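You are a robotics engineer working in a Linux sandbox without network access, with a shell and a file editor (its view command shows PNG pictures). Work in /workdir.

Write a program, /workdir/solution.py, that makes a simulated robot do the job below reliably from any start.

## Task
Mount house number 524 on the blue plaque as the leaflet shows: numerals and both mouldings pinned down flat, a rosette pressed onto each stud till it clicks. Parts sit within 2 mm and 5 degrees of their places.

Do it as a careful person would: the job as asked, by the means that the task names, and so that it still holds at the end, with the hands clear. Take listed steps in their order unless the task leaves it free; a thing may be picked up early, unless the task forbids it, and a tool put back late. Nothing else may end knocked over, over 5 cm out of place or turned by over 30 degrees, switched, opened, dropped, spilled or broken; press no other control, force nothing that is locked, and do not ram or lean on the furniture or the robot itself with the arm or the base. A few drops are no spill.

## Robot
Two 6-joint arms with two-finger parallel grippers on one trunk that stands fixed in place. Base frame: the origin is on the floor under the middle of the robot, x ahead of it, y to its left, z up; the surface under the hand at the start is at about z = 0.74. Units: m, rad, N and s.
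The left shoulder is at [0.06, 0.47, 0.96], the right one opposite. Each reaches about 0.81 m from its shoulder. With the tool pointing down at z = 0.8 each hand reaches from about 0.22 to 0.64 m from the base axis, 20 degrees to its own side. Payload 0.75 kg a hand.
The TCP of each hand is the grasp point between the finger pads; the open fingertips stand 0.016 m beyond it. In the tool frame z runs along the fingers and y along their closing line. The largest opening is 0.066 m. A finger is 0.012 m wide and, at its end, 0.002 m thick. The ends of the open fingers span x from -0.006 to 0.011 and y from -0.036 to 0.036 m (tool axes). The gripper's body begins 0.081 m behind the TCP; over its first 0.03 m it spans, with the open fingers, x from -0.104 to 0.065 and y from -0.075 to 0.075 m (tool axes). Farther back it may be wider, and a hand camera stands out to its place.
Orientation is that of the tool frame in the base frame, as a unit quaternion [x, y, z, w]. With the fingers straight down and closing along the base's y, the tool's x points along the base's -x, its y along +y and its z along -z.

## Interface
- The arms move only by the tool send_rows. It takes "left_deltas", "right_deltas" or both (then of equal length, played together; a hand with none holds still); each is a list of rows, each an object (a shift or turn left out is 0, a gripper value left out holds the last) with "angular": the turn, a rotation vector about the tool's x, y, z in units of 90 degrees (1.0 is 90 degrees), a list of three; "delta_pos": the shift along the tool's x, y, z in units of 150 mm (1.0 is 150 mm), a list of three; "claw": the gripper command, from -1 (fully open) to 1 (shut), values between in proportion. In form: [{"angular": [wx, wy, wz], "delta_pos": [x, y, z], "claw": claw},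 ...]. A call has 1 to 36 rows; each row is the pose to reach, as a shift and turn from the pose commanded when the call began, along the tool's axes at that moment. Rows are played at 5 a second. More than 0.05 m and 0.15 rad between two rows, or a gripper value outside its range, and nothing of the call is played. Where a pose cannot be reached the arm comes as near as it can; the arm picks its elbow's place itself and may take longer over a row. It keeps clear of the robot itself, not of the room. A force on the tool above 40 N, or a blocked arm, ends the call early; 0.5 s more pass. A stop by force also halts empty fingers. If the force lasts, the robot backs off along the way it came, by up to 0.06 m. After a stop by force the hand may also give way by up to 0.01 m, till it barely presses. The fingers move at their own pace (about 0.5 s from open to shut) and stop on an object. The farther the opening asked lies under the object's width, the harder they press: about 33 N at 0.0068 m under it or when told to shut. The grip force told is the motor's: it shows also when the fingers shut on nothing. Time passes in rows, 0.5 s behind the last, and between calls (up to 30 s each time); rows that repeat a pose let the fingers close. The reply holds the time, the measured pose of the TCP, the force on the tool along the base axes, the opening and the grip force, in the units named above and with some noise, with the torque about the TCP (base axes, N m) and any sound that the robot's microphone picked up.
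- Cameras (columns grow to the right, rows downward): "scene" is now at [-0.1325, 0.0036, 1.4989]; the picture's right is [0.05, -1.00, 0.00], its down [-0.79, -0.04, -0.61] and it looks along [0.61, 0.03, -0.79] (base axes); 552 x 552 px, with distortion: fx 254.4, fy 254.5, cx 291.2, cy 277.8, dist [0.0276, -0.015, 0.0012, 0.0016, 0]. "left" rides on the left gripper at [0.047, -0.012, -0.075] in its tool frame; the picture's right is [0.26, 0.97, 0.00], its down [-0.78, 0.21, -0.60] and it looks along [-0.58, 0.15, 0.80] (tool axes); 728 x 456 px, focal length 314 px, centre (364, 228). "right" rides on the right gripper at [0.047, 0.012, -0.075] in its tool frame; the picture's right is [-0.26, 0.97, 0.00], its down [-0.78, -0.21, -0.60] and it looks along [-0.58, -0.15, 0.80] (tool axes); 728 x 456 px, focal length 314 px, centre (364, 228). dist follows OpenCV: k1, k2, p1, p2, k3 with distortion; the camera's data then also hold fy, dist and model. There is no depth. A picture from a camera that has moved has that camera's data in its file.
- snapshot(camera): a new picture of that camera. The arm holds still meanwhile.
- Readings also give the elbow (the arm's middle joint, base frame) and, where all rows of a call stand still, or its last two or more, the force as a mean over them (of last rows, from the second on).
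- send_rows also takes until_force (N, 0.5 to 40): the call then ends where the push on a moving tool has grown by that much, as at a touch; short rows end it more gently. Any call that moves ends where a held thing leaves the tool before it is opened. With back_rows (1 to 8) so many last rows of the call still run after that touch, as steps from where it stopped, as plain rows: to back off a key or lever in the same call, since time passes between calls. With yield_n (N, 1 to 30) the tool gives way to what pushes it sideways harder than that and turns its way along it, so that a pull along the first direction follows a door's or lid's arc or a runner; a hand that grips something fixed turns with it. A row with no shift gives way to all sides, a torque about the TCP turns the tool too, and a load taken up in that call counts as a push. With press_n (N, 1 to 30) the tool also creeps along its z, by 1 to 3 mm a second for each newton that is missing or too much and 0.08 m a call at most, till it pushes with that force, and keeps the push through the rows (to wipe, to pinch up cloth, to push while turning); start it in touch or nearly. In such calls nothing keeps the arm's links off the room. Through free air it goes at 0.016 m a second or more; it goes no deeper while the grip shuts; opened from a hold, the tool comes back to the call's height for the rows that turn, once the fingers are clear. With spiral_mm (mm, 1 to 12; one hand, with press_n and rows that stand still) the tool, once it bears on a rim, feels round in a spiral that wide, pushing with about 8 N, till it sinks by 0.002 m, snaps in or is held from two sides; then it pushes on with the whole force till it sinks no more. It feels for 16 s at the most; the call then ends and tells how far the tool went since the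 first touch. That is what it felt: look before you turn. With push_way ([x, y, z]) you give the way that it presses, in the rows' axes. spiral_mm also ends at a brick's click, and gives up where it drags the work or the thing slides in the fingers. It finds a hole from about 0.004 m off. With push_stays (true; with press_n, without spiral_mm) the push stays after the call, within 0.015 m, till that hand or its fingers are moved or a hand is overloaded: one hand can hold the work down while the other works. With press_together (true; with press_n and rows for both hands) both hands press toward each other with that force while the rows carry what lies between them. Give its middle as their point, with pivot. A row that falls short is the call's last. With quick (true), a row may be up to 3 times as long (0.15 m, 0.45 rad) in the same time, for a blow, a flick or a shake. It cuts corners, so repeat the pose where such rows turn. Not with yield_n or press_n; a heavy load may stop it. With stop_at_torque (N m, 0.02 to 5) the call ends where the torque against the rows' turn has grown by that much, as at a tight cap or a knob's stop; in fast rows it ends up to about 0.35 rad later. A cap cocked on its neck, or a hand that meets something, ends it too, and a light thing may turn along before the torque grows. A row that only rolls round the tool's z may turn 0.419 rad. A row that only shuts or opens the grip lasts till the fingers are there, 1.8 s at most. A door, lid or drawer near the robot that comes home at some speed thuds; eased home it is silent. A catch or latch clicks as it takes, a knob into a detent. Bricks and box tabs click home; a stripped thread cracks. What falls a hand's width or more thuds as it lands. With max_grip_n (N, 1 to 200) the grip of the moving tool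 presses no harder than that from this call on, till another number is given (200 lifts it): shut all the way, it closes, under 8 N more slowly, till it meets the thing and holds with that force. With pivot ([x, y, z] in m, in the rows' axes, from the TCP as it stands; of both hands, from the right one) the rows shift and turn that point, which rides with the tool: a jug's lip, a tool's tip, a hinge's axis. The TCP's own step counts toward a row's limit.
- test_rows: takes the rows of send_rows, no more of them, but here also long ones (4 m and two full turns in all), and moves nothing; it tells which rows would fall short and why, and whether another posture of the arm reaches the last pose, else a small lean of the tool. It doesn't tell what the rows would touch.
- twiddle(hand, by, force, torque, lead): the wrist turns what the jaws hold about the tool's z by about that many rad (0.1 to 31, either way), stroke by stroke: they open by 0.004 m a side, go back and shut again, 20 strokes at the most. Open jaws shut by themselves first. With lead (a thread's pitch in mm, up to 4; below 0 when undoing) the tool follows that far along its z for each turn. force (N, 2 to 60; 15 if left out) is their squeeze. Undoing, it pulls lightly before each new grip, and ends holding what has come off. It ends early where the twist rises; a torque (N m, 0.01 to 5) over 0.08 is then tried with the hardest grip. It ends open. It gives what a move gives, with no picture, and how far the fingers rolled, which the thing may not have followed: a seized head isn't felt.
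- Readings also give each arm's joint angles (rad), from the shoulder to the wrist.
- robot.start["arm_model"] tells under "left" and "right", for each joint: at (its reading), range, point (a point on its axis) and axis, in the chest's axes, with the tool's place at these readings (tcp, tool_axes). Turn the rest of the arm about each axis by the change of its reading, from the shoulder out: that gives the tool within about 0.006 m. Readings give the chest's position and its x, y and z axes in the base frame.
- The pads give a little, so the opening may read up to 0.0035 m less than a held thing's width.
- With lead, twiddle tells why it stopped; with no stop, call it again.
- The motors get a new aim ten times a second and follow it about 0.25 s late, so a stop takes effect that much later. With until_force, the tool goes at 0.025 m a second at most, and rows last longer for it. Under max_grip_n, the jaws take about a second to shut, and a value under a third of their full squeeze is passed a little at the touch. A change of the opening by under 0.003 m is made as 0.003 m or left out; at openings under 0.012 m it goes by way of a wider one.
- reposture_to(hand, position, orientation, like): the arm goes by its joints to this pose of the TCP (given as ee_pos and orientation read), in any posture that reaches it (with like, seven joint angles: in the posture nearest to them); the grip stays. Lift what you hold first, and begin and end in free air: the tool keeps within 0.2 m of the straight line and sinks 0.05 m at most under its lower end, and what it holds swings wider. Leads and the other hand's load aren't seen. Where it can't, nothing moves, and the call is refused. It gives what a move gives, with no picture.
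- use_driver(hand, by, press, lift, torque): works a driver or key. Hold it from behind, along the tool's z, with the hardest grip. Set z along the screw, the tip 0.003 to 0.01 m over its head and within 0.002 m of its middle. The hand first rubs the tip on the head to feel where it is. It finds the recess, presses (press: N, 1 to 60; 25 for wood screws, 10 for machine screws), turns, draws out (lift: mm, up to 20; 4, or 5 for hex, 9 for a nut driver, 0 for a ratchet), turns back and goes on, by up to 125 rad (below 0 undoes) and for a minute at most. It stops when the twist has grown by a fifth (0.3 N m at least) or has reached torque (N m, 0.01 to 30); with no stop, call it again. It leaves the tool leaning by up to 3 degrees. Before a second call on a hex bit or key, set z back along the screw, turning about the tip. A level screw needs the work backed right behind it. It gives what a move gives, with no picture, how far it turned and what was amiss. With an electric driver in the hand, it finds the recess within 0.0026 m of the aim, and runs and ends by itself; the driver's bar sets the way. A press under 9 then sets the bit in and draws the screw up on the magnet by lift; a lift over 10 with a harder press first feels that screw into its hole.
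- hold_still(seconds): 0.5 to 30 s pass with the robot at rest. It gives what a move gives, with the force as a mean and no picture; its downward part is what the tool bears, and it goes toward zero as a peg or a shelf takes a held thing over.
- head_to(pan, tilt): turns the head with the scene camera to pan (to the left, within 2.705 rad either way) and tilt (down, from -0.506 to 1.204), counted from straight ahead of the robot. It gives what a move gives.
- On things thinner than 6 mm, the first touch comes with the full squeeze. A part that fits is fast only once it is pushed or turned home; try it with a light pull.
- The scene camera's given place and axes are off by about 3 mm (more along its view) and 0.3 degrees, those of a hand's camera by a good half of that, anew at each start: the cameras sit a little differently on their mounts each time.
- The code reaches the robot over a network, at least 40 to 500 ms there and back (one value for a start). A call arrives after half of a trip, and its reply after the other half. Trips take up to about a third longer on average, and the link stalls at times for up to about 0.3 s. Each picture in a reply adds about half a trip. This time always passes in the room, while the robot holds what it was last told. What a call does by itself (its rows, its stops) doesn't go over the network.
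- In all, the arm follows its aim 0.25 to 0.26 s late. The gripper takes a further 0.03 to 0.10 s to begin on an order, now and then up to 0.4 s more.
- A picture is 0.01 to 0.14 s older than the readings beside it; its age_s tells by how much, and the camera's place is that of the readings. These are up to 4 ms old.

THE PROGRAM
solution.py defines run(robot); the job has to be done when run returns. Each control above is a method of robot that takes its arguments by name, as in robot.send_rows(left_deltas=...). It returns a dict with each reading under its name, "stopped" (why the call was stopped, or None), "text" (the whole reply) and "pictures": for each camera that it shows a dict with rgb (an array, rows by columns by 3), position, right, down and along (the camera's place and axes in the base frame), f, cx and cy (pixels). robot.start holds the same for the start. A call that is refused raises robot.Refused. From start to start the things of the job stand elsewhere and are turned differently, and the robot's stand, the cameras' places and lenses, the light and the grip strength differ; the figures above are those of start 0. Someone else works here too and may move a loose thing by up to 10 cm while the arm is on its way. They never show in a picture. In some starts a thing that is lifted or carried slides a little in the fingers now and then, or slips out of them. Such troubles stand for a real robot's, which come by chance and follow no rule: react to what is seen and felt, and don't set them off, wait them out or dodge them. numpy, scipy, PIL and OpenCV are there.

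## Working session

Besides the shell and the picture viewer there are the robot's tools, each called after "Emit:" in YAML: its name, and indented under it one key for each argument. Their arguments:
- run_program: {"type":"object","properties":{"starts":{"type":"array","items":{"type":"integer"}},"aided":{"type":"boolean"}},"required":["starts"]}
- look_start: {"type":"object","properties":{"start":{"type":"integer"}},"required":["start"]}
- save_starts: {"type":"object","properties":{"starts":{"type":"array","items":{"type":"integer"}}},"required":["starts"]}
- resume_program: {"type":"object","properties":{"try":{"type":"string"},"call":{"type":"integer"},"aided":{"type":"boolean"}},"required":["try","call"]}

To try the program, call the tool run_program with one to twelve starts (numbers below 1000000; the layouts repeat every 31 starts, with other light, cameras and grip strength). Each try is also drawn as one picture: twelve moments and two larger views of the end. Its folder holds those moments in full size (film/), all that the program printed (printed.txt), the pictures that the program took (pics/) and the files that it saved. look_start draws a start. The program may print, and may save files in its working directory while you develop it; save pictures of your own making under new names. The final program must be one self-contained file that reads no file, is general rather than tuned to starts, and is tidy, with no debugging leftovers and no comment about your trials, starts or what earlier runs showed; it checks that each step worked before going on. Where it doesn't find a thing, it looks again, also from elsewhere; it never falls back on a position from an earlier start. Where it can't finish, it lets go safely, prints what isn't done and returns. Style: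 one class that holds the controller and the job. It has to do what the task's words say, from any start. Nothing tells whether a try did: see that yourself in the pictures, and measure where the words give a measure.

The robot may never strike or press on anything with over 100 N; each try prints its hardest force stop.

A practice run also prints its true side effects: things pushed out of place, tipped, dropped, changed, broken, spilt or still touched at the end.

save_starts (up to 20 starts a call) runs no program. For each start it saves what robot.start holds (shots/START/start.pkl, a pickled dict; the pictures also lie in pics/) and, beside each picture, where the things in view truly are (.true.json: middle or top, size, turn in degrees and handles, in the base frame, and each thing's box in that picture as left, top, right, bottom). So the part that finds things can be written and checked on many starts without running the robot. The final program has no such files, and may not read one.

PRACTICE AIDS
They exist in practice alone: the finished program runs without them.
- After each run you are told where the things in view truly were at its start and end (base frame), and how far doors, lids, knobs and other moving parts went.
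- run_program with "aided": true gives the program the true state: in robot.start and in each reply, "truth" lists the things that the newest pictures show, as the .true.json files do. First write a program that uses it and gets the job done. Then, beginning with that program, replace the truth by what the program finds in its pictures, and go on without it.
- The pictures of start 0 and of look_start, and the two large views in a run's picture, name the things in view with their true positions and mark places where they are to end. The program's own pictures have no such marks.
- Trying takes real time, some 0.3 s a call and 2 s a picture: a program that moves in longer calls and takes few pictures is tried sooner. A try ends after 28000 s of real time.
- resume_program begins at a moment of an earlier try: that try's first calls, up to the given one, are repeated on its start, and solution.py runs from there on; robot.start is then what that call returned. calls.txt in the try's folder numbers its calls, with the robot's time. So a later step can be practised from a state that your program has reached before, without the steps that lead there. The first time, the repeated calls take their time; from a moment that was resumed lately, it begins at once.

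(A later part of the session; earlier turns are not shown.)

Emit:
run_program:
  starts: [114,115,116,117,118,119,120,121,122,123,124,125]

```text
start 114: the program ran to its end; ended at 698 s after 380 calls; force stops 0; side effects: none; picture: runs/051_start114/film.png
truly, at the start (base frame, m): blue house plaque middle [0.551, -0.019, 0.752], turned -93.0 degrees; numeral five middle [0.564, 0.229, 0.755], turned -90.0 degrees; numeral two middle [0.453, 0.264, 0.755], turned -90.0 degrees; numeral four middle [0.563, 0.385, 0.755], turned -90.0 degrees; gold moulding middle [0.547, -0.325, 0.755], turned 10.0 degrees; gold moulding middle [0.557, -0.379, 0.755], turned 10.0 degrees; gold rosette middle [0.484, -0.468, 0.75], turned 100.0 degrees; gold rosette middle [0.541, -0.458, 0.75], turned 100.0 degrees; gold rosette middle [0.598, -0.448, 0.75], turned 100.0 degrees; gold rosette middle [0.655, -0.438, 0.75], turned 100.0 degrees; trim tray middle [0.559, -0.394, 0.747], turned -80.0 degrees; numeral tray middle [0.508, 0.306, 0.747], turned -90.0 degrees; numeral three middle [0.453, 0.348, 0.755], turned -90.0 degrees; numeral seven middle [0.563, 0.307, 0.755], turned -90.0 degrees
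truly, at the end (base frame, m): blue house plaque middle [0.347, -0.073, 0.752], turned -86.0 degrees; numeral five middle [0.33, -0.004, 0.76], turned -86.0 degrees; numeral two middle [0.335, -0.075, 0.76], turned -86.0 degrees; numeral four middle [0.34, -0.144, 0.76], turned -86.0 degrees; gold moulding middle [0.284, -0.078, 0.76], turned 94.0 degrees; gold moulding middle [0.386, -0.07, 0.76], turned 94.0 degrees; gold rosette middle [0.299, -0.217, 0.765], turned 22.0 degrees; gold rosette middle [0.391, -0.211, 0.765], turned 143.0 degrees; gold rosette middle [0.371, 0.069, 0.765], turned 178.0 degrees; gold rosette middle [0.279, 0.062, 0.765], turned 174.0 degrees; orange t-shirt middle [0.497, -0.64, 0.775], its own corners (two of the hem, then the upper outer ends) [[0.416, -0.635, 0.742], [0.492, -0.617, 0.741], [0.513, -0.738, 0.741], [0.436, -0.567, 0.743]], the middle of its top edge [0.589, -0.693, 0.742], 17% lying open; numeral three middle [0.453, 0.348, 0.755], turned -90.0 degrees; trim tray middle [0.559, -0.394, 0.747], turned -80.0 degrees; numeral tray middle [0.508, 0.306, 0.747], turned -90.0 degrees; numeral seven middle [0.563, 0.307, 0.755], turned -90.0 degrees
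House number 524 is mounted.

start 115: the program ran to its end; ended at 818 s after 447 calls; force stops 0; side effects: none; picture: runs/051_start115/film.png
truly, at the start (base frame, m): blue house plaque middle [0.477, 0.017, 0.752], turned -158.0 degrees; numeral five middle [0.585, 0.253, 0.755], turned -97.0 degrees; numeral two middle [0.48, 0.302, 0.755], turned -97.0 degrees; numeral four middle [0.604, 0.407, 0.755], turned -97.0 degrees; gold moulding middle [0.585, -0.305, 0.755], turned 1.0 degrees; gold moulding middle [0.586, -0.36, 0.755], turned 1.0 degrees; gold rosette middle [0.501, -0.437, 0.75], turned 91.0 degrees; gold rosette middle [0.559, -0.436, 0.75], turned 91.0 degrees; gold rosette middle [0.617, -0.434, 0.75], turned 91.0 degrees; gold rosette middle [0.675, -0.433, 0.75], turned 91.0 degrees; trim tray middle [0.586, -0.375, 0.747], turned -89.0 degrees; orange t-shirt middle [0.497, -0.64, 0.775], its own corners (two of the hem, then the upper outer ends) [[0.416, -0.635, 0.742], [0.492, -0.617, 0.741], [0.513, -0.738, 0.741], [0.436, -0.567, 0.743]], the middle of its top edge [0.589, -0.693, 0.742], 17% lying open; numeral tray middle [0.54, 0.337, 0.747], turned -97.0 degrees; numeral three middle [0.49, 0.385, 0.755], turned -97.0 degrees; numeral seven middle [0.594, 0.33, 0.755], turned -97.0 degrees
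truly, at the end (base frame, m): blue house plaque middle [0.4, -0.109, 0.752], turned -108.0 degrees; numeral five middle [0.41, -0.038, 0.76], turned -107.0 degrees; numeral two middle [0.389, -0.105, 0.76], turned -108.0 degrees; numeral four middle [0.368, -0.172, 0.76], turned -108.0 degrees; gold moulding middle [0.341, -0.089, 0.76], turned 72.0 degrees; gold moulding middle [0.437, -0.121, 0.76], turned 72.0 degrees; gold rosette middle [0.303, -0.225, 0.765], turned -99.0 degrees; gold rosette middle [0.39, -0.253, 0.765], turned 43.0 degrees; gold rosette middle [0.388, 0.042, 0.765], turned 32.0 degrees; gold rosette middle [0.475, 0.014, 0.765], turned 164.0 degrees; orange t-shirt middle [0.497, -0.64, 0.775], its own corners (two of the hem, then the upper outer ends) [[0.416, -0.635, 0.742], [0.492, -0.617, 0.741], [0.513, -0.738, 0.741], [0.436, -0.567, 0.743]], the middle of its top edge [0.589, -0.693, 0.742], 17% lying open; numeral three middle [0.49, 0.385, 0.755], turned -97.0 degrees; trim tray middle [0.587, -0.375, 0.747], turned -89.0 degrees; numeral tray middle [0.54, 0.337, 0.747], turned -97.0 degrees; numeral seven middle [0.594, 0.33, 0.755], turned -97.0 degrees
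numeral 5: stopped in row 6 (left hand): the held thing left the tool; the commanded pose is now the measured one; trying again
lower left rosette: not seated; trying again
lower left rosette: out of reach; trying again
lower left rosette: out of reach; trying again
lower left rosette: out of reach; trying again
lower left rosette: out of reach; trying again
House number 524 is mounted.

start 116: the program ran to its end; ended at 704 s after 364 calls; force stops 0; side effects: none; picture: runs/051_start116/film.png
truly, at the start (base frame, m): blue house plaque middle [0.486, -0.064, 0.752], turned 177.0 degrees; numeral five middle [0.554, 0.254, 0.755], turned -105.0 degrees; numeral two middle [0.457, 0.318, 0.755], turned -105.0 degrees; gold moulding middle [0.559, -0.311, 0.755], turned 9.0 degrees; gold moulding middle [0.568, -0.366, 0.755], turned 9.0 degrees; gold rosette middle [0.493, -0.453, 0.75], turned 99.0 degrees; gold rosette middle [0.55, -0.444, 0.75], turned 99.0 degrees; gold rosette middle [0.607, -0.436, 0.75], turned 99.0 degrees; gold rosette middle [0.665, -0.427, 0.75], turned 99.0 degrees; trim tray middle [0.57, -0.381, 0.747], turned -81.0 degrees; orange t-shirt middle [0.497, -0.64, 0.775], its own corners (two of the hem, then the upper outer ends) [[0.416, -0.635, 0.742], [0.492, -0.617, 0.741], [0.513, -0.738, 0.741], [0.436, -0.567, 0.743]], the middle of its top edge [0.589, -0.693, 0.742], 17% lying open
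truly, at the end (base frame, m): blue house plaque middle [0.347, -0.067, 0.752], turned 115.0 degrees; numeral five middle [0.386, -0.126, 0.76], turned 115.0 degrees; numeral two middle [0.357, -0.062, 0.76], turned 115.0 degrees; numeral four middle [0.328, 0.002, 0.76], turned 115.0 degrees; gold moulding middle [0.311, -0.083, 0.76], turned 115.0 degrees; gold moulding middle [0.404, -0.041, 0.76], turned 115.0 degrees; gold rosette middle [0.374, -0.209, 0.765], turned 131.0 degrees; gold rosette middle [0.458, -0.17, 0.765], turned 131.0 degrees; gold rosette middle [0.257, 0.046, 0.765], turned -108.0 degrees; gold rosette middle [0.34, 0.084, 0.765], turned 162.0 degrees; orange t-shirt middle [0.497, -0.64, 0.775], its own corners (two of the hem, then the upper outer ends) [[0.416, -0.635, 0.742], [0.492, -0.617, 0.741], [0.513, -0.738, 0.741], [0.436, -0.567, 0.743]], the middle of its top edge [0.589, -0.693, 0.742], 17% lying open; numeral three middle [0.48, 0.399, 0.755], turned -105.0 degrees; trim tray middle [0.569, -0.381, 0.747], turned -81.0 degrees; numeral tray middle [0.522, 0.344, 0.747], turned -105.0 degrees; numeral seven middle [0.575, 0.329, 0.755], turned -105.0 degrees
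House number 524 is mounted.

start 117: the program ran to its end; ended at 728 s after 388 calls; force stops 0; side effects: none; picture: runs/051_start117/film.png
truly, at the start (base frame, m): blue house plaque middle [0.568, 0.031, 0.752], turned -92.0 degrees; numeral five middle [0.615, 0.308, 0.755], turned -80.0 degrees; numeral two middle [0.5, 0.324, 0.755], turned -80.0 degrees; numeral four middle [0.588, 0.462, 0.755], turned -80.0 degrees; gold moulding middle [0.606, -0.281, 0.755], turned -10.0 degrees; gold moulding middle [0.596, -0.335, 0.755], turned -10.0 degrees; gold rosette middle [0.497, -0.393, 0.75], turned 80.0 degrees; gold rosette middle [0.554, -0.403, 0.75], turned 80.0 degrees; gold rosette middle [0.611, -0.414, 0.75], turned 80.0 degrees; gold rosette middle [0.668, -0.424, 0.75], turned 80.0 degrees; orange t-shirt middle [0.497, -0.59, 0.775], its own corners (two of the hem, then the upper outer ends) [[0.417, -0.585, 0.742], [0.492, -0.567, 0.741], [0.514, -0.688, 0.741], [0.437, -0.517, 0.743]], the middle of its top edge [0.589, -0.642, 0.742], 17% lying open; numeral three middle [0.486, 0.407, 0.755], turned -80.0 degrees; numeral tray middle [0.547, 0.375, 0.747], turned -80.0 degrees
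truly, at the end (base frame, m): blue house plaque middle [0.371, -0.064, 0.752], turned -81.0 degrees; numeral five middle [0.348, 0.003, 0.76], turned -81.0 degrees; numeral two middle [0.359, -0.066, 0.76], turned -81.0 degrees; numeral four middle [0.37, -0.135, 0.76], turned -81.0 degrees; gold moulding middle [0.409, -0.058, 0.76], turned 99.0 degrees; gold moulding middle [0.309, -0.074, 0.76], turned 99.0 degrees; gold rosette middle [0.335, -0.211, 0.765], turned 127.0 degrees; gold rosette middle [0.426, -0.197, 0.765], turned 98.0 degrees; gold rosette middle [0.292, 0.065, 0.765], turned 128.0 degrees; gold rosette middle [0.383, 0.079, 0.765], turned 147.0 degrees; orange t-shirt middle [0.497, -0.59, 0.775], its own corners (two of the hem, then the upper outer ends) [[0.417, -0.585, 0.742], [0.492, -0.567, 0.741], [0.514, -0.688, 0.741], [0.437, -0.517, 0.743]], the middle of its top edge [0.589, -0.642, 0.742], 17% lying open; numeral three middle [0.486, 0.407, 0.755], turned -80.0 degrees; numeral tray middle [0.547, 0.375, 0.747], turned -80.0 degrees; numeral seven middle [0.601, 0.385, 0.755], turned -80.0 degrees; trim tray middle [0.594, -0.35, 0.747], turned -100.0 degrees
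numeral 2: stopped in row 10 (left hand): the held thing left the tool; the commanded pose is now the measured one; trying again
upper moulding: stopped in row 10 (right hand): the held thing left the tool; the commanded pose is now the measured one; trying again
House number 524 is mounted.

start 118: the program ran to its end; ended at 672 s after 365 calls; force stops 0; side effects: none; picture: runs/051_start118/film.png
truly, at the start (base frame, m): blue house plaque middle [0.46, 0.041, 0.752], turned 150.0 degrees; numeral five middle [0.597, 0.272, 0.755], turned -87.0 degrees; numeral two middle [0.485, 0.302, 0.755], turned -87.0 degrees; numeral four middle [0.588, 0.428, 0.755], turned -87.0 degrees; gold moulding middle [0.562, -0.311, 0.755], turned -4.0 degrees; gold moulding middle [0.558, -0.366, 0.755], turned -4.0 degrees; gold rosette middle [0.466, -0.434, 0.75], turned 86.0 degrees; gold rosette middle [0.524, -0.439, 0.75], turned 86.0 degrees; gold rosette middle [0.582, -0.443, 0.75], turned 86.0 degrees; gold rosette middle [0.64, -0.447, 0.75], turned 86.0 degrees; trim tray middle [0.557, -0.381, 0.747], turned -94.0 degrees; numeral tray middle [0.538, 0.347, 0.747], turned -87.0 degrees; numeral three middle [0.481, 0.385, 0.755], turned -87.0 degrees; orange t-shirt middle [0.497, -0.64, 0.775], its own corners (two of the hem, then the upper outer ends) [[0.416, -0.635, 0.742], [0.492, -0.617, 0.741], [0.513, -0.738, 0.741], [0.436, -0.567, 0.743]], the middle of its top edge [0.589, -0.693, 0.742], 17% lying open; numeral seven middle [0.593, 0.35, 0.755], turned -87.0 degrees
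truly, at the end (base frame, m): blue house plaque middle [0.406, -0.128, 0.752], turned 165.0 degrees; numeral five middle [0.477, -0.135, 0.76], turned 165.0 degrees; numeral two middle [0.409, -0.117, 0.76], turned 165.0 degrees; numeral four middle [0.342, -0.098, 0.76], turned 164.0 degrees; gold moulding middle [0.422, -0.068, 0.76], turned -15.0 degrees; gold moulding middle [0.395, -0.166, 0.76], turned -16.0 degrees; gold rosette middle [0.262, -0.124, 0.765], turned 109.0 degrees; gold rosette middle [0.286, -0.035, 0.765], turned 139.0 degrees; gold rosette middle [0.532, -0.198, 0.765], turned 126.0 degrees; gold rosette middle [0.556, -0.11, 0.765], turned 130.0 degrees; orange t-shirt middle [0.497, -0.64, 0.775], its own corners (two of the hem, then the upper outer ends) [[0.416, -0.635, 0.742], [0.492, -0.617, 0.741], [0.513, -0.738, 0.741], [0.436, -0.567, 0.743]], the middle of its top edge [0.589, -0.693, 0.742], 17% lying open; numeral three middle [0.481, 0.385, 0.755], turned -87.0 degrees; trim tray middle [0.557, -0.38, 0.747], turned -94.0 degrees; numeral tray middle [0.538, 0.347, 0.747], turned -87.0 degrees; numeral seven middle [0.593, 0.35, 0.755], turned -87.0 degrees
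House number 524 is mounted.

start 119: the program ran to its end; ended at 577 s after 341 calls; force stops 0; side effects: none; picture: runs/051_start119/film.png
truly, at the start (base frame, m): blue house plaque middle [0.493, 0.089, 0.752], turned -161.0 degrees; numeral five middle [0.64, 0.355, 0.755], turned -66.0 degrees; numeral two middle [0.525, 0.342, 0.755], turned -66.0 degrees; numeral four middle [0.576, 0.497, 0.755], turned -66.0 degrees; gold moulding middle [0.62, -0.169, 0.755], turned 6.0 degrees; gold moulding middle [0.625, -0.224, 0.755], turned 6.0 degrees; numeral three middle [0.491, 0.419, 0.755], turned -66.0 degrees; numeral tray middle [0.558, 0.403, 0.747], turned -66.0 degrees; orange t-shirt middle [0.547, -0.49, 0.775], its own corners (two of the hem, then the upper outer ends) [[0.467, -0.485, 0.742], [0.542, -0.467, 0.741], [0.564, -0.588, 0.741], [0.486, -0.417, 0.743]], the middle of its top edge [0.639, -0.542, 0.742], 17% lying open; numeral seven middle [0.608, 0.426, 0.755], turned -66.0 degrees
truly, at the end (base frame, m): blue house plaque middle [0.408, -0.096, 0.752], turned -145.0 degrees; numeral five middle [0.458, -0.045, 0.76], turned -145.0 degrees; numeral two middle [0.401, -0.086, 0.76], turned -145.0 degrees; numeral four middle [0.344, -0.126, 0.76], turned -145.0 degrees; gold moulding middle [0.371, -0.044, 0.76], turned 35.0 degrees; gold moulding middle [0.43, -0.128, 0.76], turned 35.0 degrees; gold rosette middle [0.313, -0.204, 0.765], turned 110.0 degrees; gold rosette middle [0.26, -0.129, 0.765], turned -100.0 degrees; gold rosette middle [0.489, 0.032, 0.765], turned 138.0 degrees; numeral three middle [0.491, 0.419, 0.755], turned -66.0 degrees; orange t-shirt middle [0.547, -0.49,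 0.775], its own corners (two of the hem, then the upper outer ends) [[0.467, -0.485, 0.742], [0.542, -0.467, 0.741], [0.564, -0.588, 0.741], [0.486, -0.417, 0.743]], the middle of its top edge [0.639, -0.542, 0.742], 17% lying open; numeral tray middle [0.558, 0.403, 0.747], turned -66.0 degrees; numeral seven middle [0.608, 0.426, 0.755], turned -66.0 degrees; trim tray middle [0.628, -0.242, 0.747], turned -84.0 degrees
upper moulding: stopped in row 10 (right hand): the held thing left the tool; the commanded pose is now the measured one; trying again
House number 524 is mounted.

start 120: the program ran to its end; ended at 832 s after 370 calls; force stops 0; side effects: none; picture: runs/051_start120/film.png
truly, at the start (base frame, m): blue house plaque middle [0.493, 0.054, 0.752], turned 19.0 degrees; numeral five middle [0.592, 0.322, 0.755], turned -111.0 degrees; numeral two middle [0.502, 0.395, 0.755], turned -111.0 degrees; numeral four middle [0.648, 0.468, 0.755], turned -111.0 degrees; gold moulding middle [0.599, -0.281, 0.755], turned 2.0 degrees; gold moulding middle [0.601, -0.336, 0.755], turned 2.0 degrees; gold rosette middle [0.517, -0.414, 0.75], turned 92.0 degrees; gold rosette middle [0.575, -0.412, 0.75], turned 92.0 degrees; gold rosette middle [0.633, -0.41, 0.75], turned 92.0 degrees; gold rosette middle [0.69, -0.408, 0.75], turned 92.0 degrees; trim tray middle [0.601, -0.351, 0.747], turned -88.0 degrees; orange t-shirt middle [0.547, -0.59, 0.775], its own corners (two of the hem, then the upper outer ends) [[0.466, -0.585, 0.742], [0.542, -0.567, 0.741], [0.563, -0.688, 0.741], [0.486, -0.517, 0.743]], the middle of its top edge [0.639, -0.643, 0.742], 17% lying open
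truly, at the end (base frame, m): blue house plaque middle [0.393, -0.06, 0.752], turned 35.0 degrees; numeral five middle [0.342, -0.11, 0.76], turned 35.0 degrees; numeral two middle [0.4, -0.07, 0.76], turned 35.0 degrees; numeral four middle [0.457, -0.03, 0.76], turned 35.0 degrees; gold moulding middle [0.371, -0.028, 0.76], turned 35.0 degrees; gold moulding middle [0.429, -0.112, 0.76], turned 35.0 degrees; gold rosette middle [0.259, -0.113, 0.765], turned 134.0 degrees; gold rosette middle [0.311, -0.188, 0.765], turned 104.0 degrees; gold rosette middle [0.488, 0.048, 0.765], turned 158.0 degrees; orange t-shirt middle [0.547, -0.59, 0.775], its own corners (two of the hem, then the upper outer ends) [[0.466, -0.585, 0.742], [0.542, -0.567, 0.741], [0.563, -0.688, 0.741], [0.486, -0.517, 0.743]], the middle of its top edge [0.639, -0.643, 0.742], 17% lying open; numeral three middle [0.532, 0.474, 0.755], turned -111.0 degrees; numeral tray middle [0.568, 0.415, 0.747], turned -111.0 degrees; numeral seven middle [0.62, 0.395, 0.755], turned -111.0 degrees; trim tray middle [0.601, -0.348, 0.747], turned -88.0 degrees
numeral 5: stopped in row 10 (left hand): the held thing left the tool; the commanded pose is now the measured one; trying again
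House number 524 is mounted.

start 121: the program ran to its end; ended at 711 s after 374 calls; force stops 0; side effects: none; picture: runs/051_start121/film.png
truly, at the start (base frame, m): blue house plaque middle [0.502, -0.047, 0.752], turned 179.0 degrees; numeral five middle [0.579, 0.245, 0.755], turned -88.0 degrees; numeral two middle [0.468, 0.277, 0.755], turned -88.0 degrees; numeral four middle [0.574, 0.401, 0.755], turned -88.0 degrees; gold moulding middle [0.574, -0.311, 0.755], turned 2.0 degrees; gold moulding middle [0.576, -0.366, 0.755], turned 2.0 degrees; gold rosette middle [0.492, -0.444, 0.75], turned 92.0 degrees; gold rosette middle [0.55, -0.442, 0.75], turned 92.0 degrees; gold rosette middle [0.608, -0.44, 0.75], turned 92.0 degrees; gold rosette middle [0.666, -0.437, 0.75], turned 92.0 degrees; trim tray middle [0.577, -0.381, 0.747], turned -88.0 degrees; orange t-shirt middle [0.497, -0.64, 0.775], its own corners (two of the hem, then the upper outer ends) [[0.417, -0.635, 0.742], [0.492, -0.617, 0.741], [0.514, -0.738, 0.741], [0.437, -0.567, 0.743]], the middle of its top edge [0.589, -0.692, 0.742], 17% lying open
truly, at the end (base frame, m): blue house plaque middle [0.409, -0.148, 0.752], turned 175.0 degrees; numeral five middle [0.48, -0.143, 0.76], turned 175.0 degrees; numeral two middle [0.41, -0.136, 0.76], turned 175.0 degrees; numeral four middle [0.341, -0.13, 0.76], turned 175.0 degrees; gold moulding middle [0.415, -0.086, 0.76], turned -6.0 degrees; gold moulding middle [0.406, -0.187, 0.76], turned -5.0 degrees; gold rosette middle [0.275, -0.077, 0.765], turned 156.0 degrees; gold rosette middle [0.545, -0.196, 0.765], turned 125.0 degrees; gold rosette middle [0.266, -0.169, 0.765], turned -55.0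 degrees; gold rosette middle [0.554, -0.104, 0.765], turned 118.0 degrees; orange t-shirt middle [0.497, -0.64, 0.775], its own corners (two of the hem, then the upper outer ends) [[0.417, -0.635, 0.742], [0.492, -0.617, 0.741], [0.514, -0.738, 0.741], [0.437, -0.567, 0.743]], the middle of its top edge [0.589, -0.692, 0.742], 17% lying open; numeral three middle [0.465, 0.361, 0.755], turned -88.0 degrees; trim tray middle [0.576, -0.381, 0.747], turned -88.0 degrees; numeral tray middle [0.521, 0.321, 0.747], turned -88.0 degrees; numeral seven middle [0.576, 0.323, 0.755], turned -88.0 degrees
House number 524 is mounted.

start 122: the program ran to its end; ended at 658 s after 384 calls; force stops 0; side effects: none; picture: runs/051_start122/film.png
truly, at the start (base frame, m): blue house plaque middle [0.467, -0.07, 0.752], turned -32.0 degrees; numeral five middle [0.538, 0.203, 0.755], turned -114.0 degrees; numeral two middle [0.452, 0.281, 0.755], turned -114.0 degrees; numeral four middle [0.601, 0.346, 0.755], turned -114.0 degrees; gold moulding middle [0.597, -0.366, 0.755], turned -6.0 degrees; gold moulding middle [0.591, -0.42, 0.755], turned -6.0 degrees; gold rosette middle [0.497, -0.486, 0.75], turned 84.0 degrees; gold rosette middle [0.555, -0.492, 0.75], turned 84.0 degrees; gold rosette middle [0.613, -0.498, 0.75], turned 84.0 degrees; gold rosette middle [0.67, -0.504, 0.75], turned 84.0 degrees; trim tray middle [0.59, -0.435, 0.747], turned -96.0 degrees
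truly, at the end (base frame, m): blue house plaque middle [0.406, -0.131, 0.752], turned -53.0 degrees; numeral five middle [0.355, -0.082, 0.76], turned -53.0 degrees; numeral two middle [0.397, -0.138, 0.76], turned -53.0 degrees; numeral four middle [0.438, -0.193, 0.76], turned -53.0 degrees; gold moulding middle [0.437, -0.107, 0.76], turned 127.0 degrees; gold moulding middle [0.356, -0.168, 0.76], turned 127.0 degrees; gold rosette middle [0.444, -0.277, 0.765], turned 133.0 degrees; gold rosette middle [0.276, -0.053, 0.765], turned 162.0 degrees; gold rosette middle [0.517, -0.222, 0.765], turned 147.0 degrees; gold rosette middle [0.349, 0.002, 0.765], turned 160.0 degrees; orange t-shirt middle [0.497, -0.69, 0.775], its own corners (two of the hem, then the upper outer ends) [[0.416, -0.685, 0.742], [0.492, -0.667, 0.741], [0.513, -0.788, 0.741], [0.436, -0.617, 0.743]], the middle of its top edge [0.589, -0.743, 0.742], 17% lying open; numeral three middle [0.485, 0.357, 0.755], turned -114.0 degrees; trim tray middle [0.591, -0.431, 0.747], turned -96.0 degrees; numeral tray middle [0.519, 0.297, 0.747], turned -114.0 degrees; numeral seven middle [0.569, 0.275, 0.755], turned -114.0 degrees
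upper right rosette: stopped in row 10 (right hand): the held thing left the tool; the commanded pose is now the measured one; trying again
House number 524 is mounted.

start 123: the program ran to its end; ended at 657 s after 367 calls; force stops 0; side effects: none; picture: runs/051_start123/film.png
truly, at the start (base frame, m): blue house plaque middle [0.486, -0.039, 0.752], turned 24.0 degrees; numeral five middle [0.666, 0.248, 0.755], turned -88.0 degrees; numeral two middle [0.554, 0.279, 0.755], turned -88.0 degrees; numeral four middle [0.659, 0.403, 0.755], turned -88.0 degrees; gold moulding middle [0.607, -0.317, 0.755], turned 10.0 degrees; gold moulding middle [0.616, -0.372, 0.755], turned 10.0 degrees; gold rosette middle [0.543, -0.46, 0.75], turned 100.0 degrees; gold rosette middle [0.6, -0.45, 0.75], turned 100.0 degrees; gold rosette middle [0.657, -0.441, 0.75], turned 100.0 degrees; gold rosette middle [0.714, -0.431, 0.75], turned 100.0 degrees; trim tray middle [0.618, -0.386, 0.747], turned -80.0 degrees; orange t-shirt middle [0.547, -0.64, 0.775], its own corners (two of the hem, then the upper outer ends) [[0.466, -0.635, 0.742], [0.542, -0.617, 0.741], [0.563, -0.738, 0.741], [0.486, -0.567, 0.743]], the middle of its top edge [0.639, -0.693, 0.742], 17% lying open; numeral three middle [0.551, 0.363, 0.755], turned -88.0 degrees; numeral tray middle [0.608, 0.323, 0.747], turned -88.0 degrees
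truly, at the end (base frame, m): blue house plaque middle [0.369, -0.057, 0.752], turned -65.0 degrees; numeral five middle [0.329, 0.002, 0.76], turned -65.0 degrees; numeral two middle [0.358, -0.062, 0.76], turned -65.0 degrees; numeral four middle [0.388, -0.125, 0.76], turned -65.0 degrees; gold moulding middle [0.405, -0.04, 0.76], turned 115.0 degrees; gold moulding middle [0.313, -0.084, 0.76], turned 115.0 degrees; gold rosette middle [0.46, -0.169, 0.765], turned 164.0 degrees; gold rosette middle [0.257, 0.045, 0.765], turned -166.0 degrees; gold rosette middle [0.377, -0.208, 0.765], turned 43.0 degrees; gold rosette middle [0.34, 0.084, 0.765], turned 154.0 degrees; orange t-shirt middle [0.547, -0.64, 0.775], its own corners (two of the hem, then the upper outer ends) [[0.466, -0.635, 0.742], [0.542, -0.617, 0.741], [0.563, -0.738, 0.741], [0.486, -0.567, 0.743]], the middle of its top edge [0.639, -0.693, 0.742], 17% lying open; numeral three middle [0.551, 0.363, 0.755], turned -88.0 degrees; trim tray middle [0.619, -0.386, 0.747], turned -80.0 degrees; numeral tray middle [0.608, 0.323, 0.747], turned -88.0 degrees; numeral seven middle [0.662, 0.326, 0.755], turned -88.0 degrees
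House number 524 is mounted.

start 124: the program ran to its end; ended at 727 s after 399 calls; force stops 0; side effects: none; picture: runs/051_start124/film.png
truly, at the start (base frame, m): blue house plaque middle [0.549, 0.036, 0.752], turned 90.0 degrees; numeral five middle [0.551, 0.316, 0.755], turned -99.0 degrees; numeral two middle [0.448, 0.369, 0.755], turned -99.0 degrees; numeral four middle [0.575, 0.47, 0.755], turned -99.0 degrees; gold moulding middle [0.567, -0.276, 0.755], turned 9.0 degrees; gold moulding middle [0.575, -0.331, 0.755], turned 9.0 degrees; gold rosette middle [0.5, -0.418, 0.75], turned 99.0 degrees; gold rosette middle [0.558, -0.409, 0.75], turned 99.0 degrees; gold rosette middle [0.615, -0.4, 0.75], turned 99.0 degrees; gold rosette middle [0.673, -0.392, 0.75], turned 99.0 degrees; trim tray middle [0.578, -0.345, 0.747], turned -81.0 degrees; orange t-shirt middle [0.497, -0.59, 0.775], its own corners (two of the hem, then the upper outer ends) [[0.416, -0.585, 0.742], [0.492, -0.567, 0.741], [0.513, -0.688, 0.741], [0.436, -0.517, 0.743]], the middle of its top edge [0.589, -0.643, 0.742], 17% lying open; numeral tray middle [0.509, 0.402, 0.747], turned -99.0 degrees; numeral three middle [0.461, 0.452, 0.755], turned -99.0 degrees; numeral seven middle [0.563, 0.393, 0.755], turned -99.0 degrees
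truly, at the end (base frame, m): blue house plaque middle [0.328, -0.073, 0.752], turned 85.0 degrees; numeral five middle [0.333, -0.143, 0.76], turned 85.0 degrees; numeral two middle [0.34, -0.074, 0.76], turned 85.0 degrees; numeral four middle [0.345, -0.004, 0.76], turned 85.0 degrees; gold moulding middle [0.39, -0.078, 0.76], turned 85.0 degrees; gold moulding middle [0.289, -0.069, 0.76], turned 85.0 degrees; gold rosette middle [0.282, -0.209, 0.765], turned -77.0 degrees; gold rosette middle [0.373, -0.217, 0.765], turned 161.0 degrees; gold rosette middle [0.305, 0.07, 0.765], turned 134.0 degrees; gold rosette middle [0.397, 0.062, 0.765], turned 155.0 degrees; orange t-shirt middle [0.497, -0.59, 0.775], its own corners (two of the hem, then the upper outer ends) [[0.416, -0.585, 0.742], [0.492, -0.567, 0.741], [0.513, -0.688, 0.741], [0.436, -0.517, 0.743]], the middle of its top edge [0.589, -0.643, 0.742], 17% lying open; numeral three middle [0.461, 0.452, 0.755], turned -99.0 degrees; numeral tray middle [0.509, 0.401, 0.747], turned -99.0 degrees; numeral seven middle [0.563, 0.393, 0.755], turned -99.0 degrees; trim tray middle [0.58, -0.348, 0.747], turned -82.0 degrees
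House number 524 is mounted.

start 125: the program ran to its end; ended at 701 s after 354 calls; force stops 0; side effects: none; picture: runs/051_start125/film.png
truly, at the start (base frame, m): blue house plaque middle [0.485, -0.022, 0.752], turned 167.0 degrees; numeral five middle [0.608, 0.274, 0.755], turned -94.0 degrees; numeral two middle [0.501, 0.318, 0.755], turned -94.0 degrees; numeral four middle [0.62, 0.43, 0.755], turned -94.0 degrees; gold moulding middle [0.55, -0.302, 0.755], turned 2.0 degrees; gold moulding middle [0.552, -0.357, 0.755], turned 2.0 degrees; gold rosette middle [0.468, -0.435, 0.75], turned 92.0 degrees; gold rosette middle [0.526, -0.433, 0.75], turned 92.0 degrees; gold rosette middle [0.584, -0.431, 0.75], turned 92.0 degrees; gold rosette middle [0.642, -0.428, 0.75], turned 92.0 degrees; trim tray middle [0.553, -0.372, 0.747], turned -88.0 degrees; orange t-shirt middle [0.497, -0.64, 0.775], its own corners (two of the hem, then the upper outer ends) [[0.416, -0.635, 0.742], [0.492, -0.617, 0.741], [0.513, -0.738, 0.741], [0.436, -0.567, 0.743]], the middle of its top edge [0.589, -0.693, 0.742], 17% lying open
truly, at the end (base frame, m): blue house plaque middle [0.405, -0.104, 0.752], turned 170.0 degrees; numeral five middle [0.476, -0.105, 0.76], turned 170.0 degrees; numeral two middle [0.407, -0.092, 0.76], turned 169.0 degrees; numeral four middle [0.338, -0.08, 0.76], turned 169.0 degrees; gold moulding middle [0.416, -0.042, 0.76], turned -10.0 degrees; gold moulding middle [0.398, -0.142, 0.76], turned -11.0 degrees; gold rosette middle [0.261, -0.112, 0.765], turned 149.0 degrees; gold rosette middle [0.278, -0.022, 0.765], turned 119.0 degrees; gold rosette middle [0.536, -0.163, 0.765], turned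 120.0 degrees; gold rosette middle [0.553, -0.072, 0.765], turned 151.0 degrees; orange t-shirt middle [0.497, -0.64, 0.775], its own corners (two of the hem, then the upper outer ends) [[0.416, -0.635, 0.742], [0.492, -0.617, 0.741], [0.513, -0.738, 0.741], [0.436, -0.567, 0.743]], the middle of its top edge [0.589, -0.693, 0.742], 17% lying open; numeral three middle [0.508, 0.402, 0.755], turned -94.0 degrees; trim tray middle [0.553, -0.371, 0.747], turned -88.0 degrees; numeral tray middle [0.56, 0.356, 0.747], turned -94.0 degrees; numeral seven middle [0.615, 0.352, 0.755], turned -94.0 degrees
House number 524 is mounted.
```

```bash
cd /workdir; cp -r src src_051; ls; wc -l src/*; for s in 119 120; do echo $s; grep -c "heard: snap" runs/051_start$s/notes.txt; done; cat runs/051_start115/printed.txt
```

```text
base_explore.py
build.sh
common.py
core.py
core_old.py
dev.py
expA.py
expB.py
expC.py
expD.py
expE.py
expF.py
expG.py
expH.py
expI.py
expJ.py
expK.py
expL.py
expM.py
expN.py
expO.py
m.png
main.py
mk.sh
pics
runs
shapes0.py
shots
solution.py
src
src_029
src_033
src_036
src_039
src_044
src_048pre
src_050
src_051
start0
tmp
   298 src/a_head.py
   312 src/b_arm.py
   425 src/c_see.py
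   812 src/d_job.py
    91 src/z_dev.py
  1938 total
119
4
120
4
numeral 5: stopped in row 6 (left hand): the held thing left the tool; the commanded pose is now the measured one; trying again
lower left rosette: not seated; trying again
lower left rosette: out of reach; trying again
lower left rosette: out of reach; trying again
lower left rosette: out of reach; trying again
lower left rosette: out of reach; trying again
House number 524 is mounted.
```

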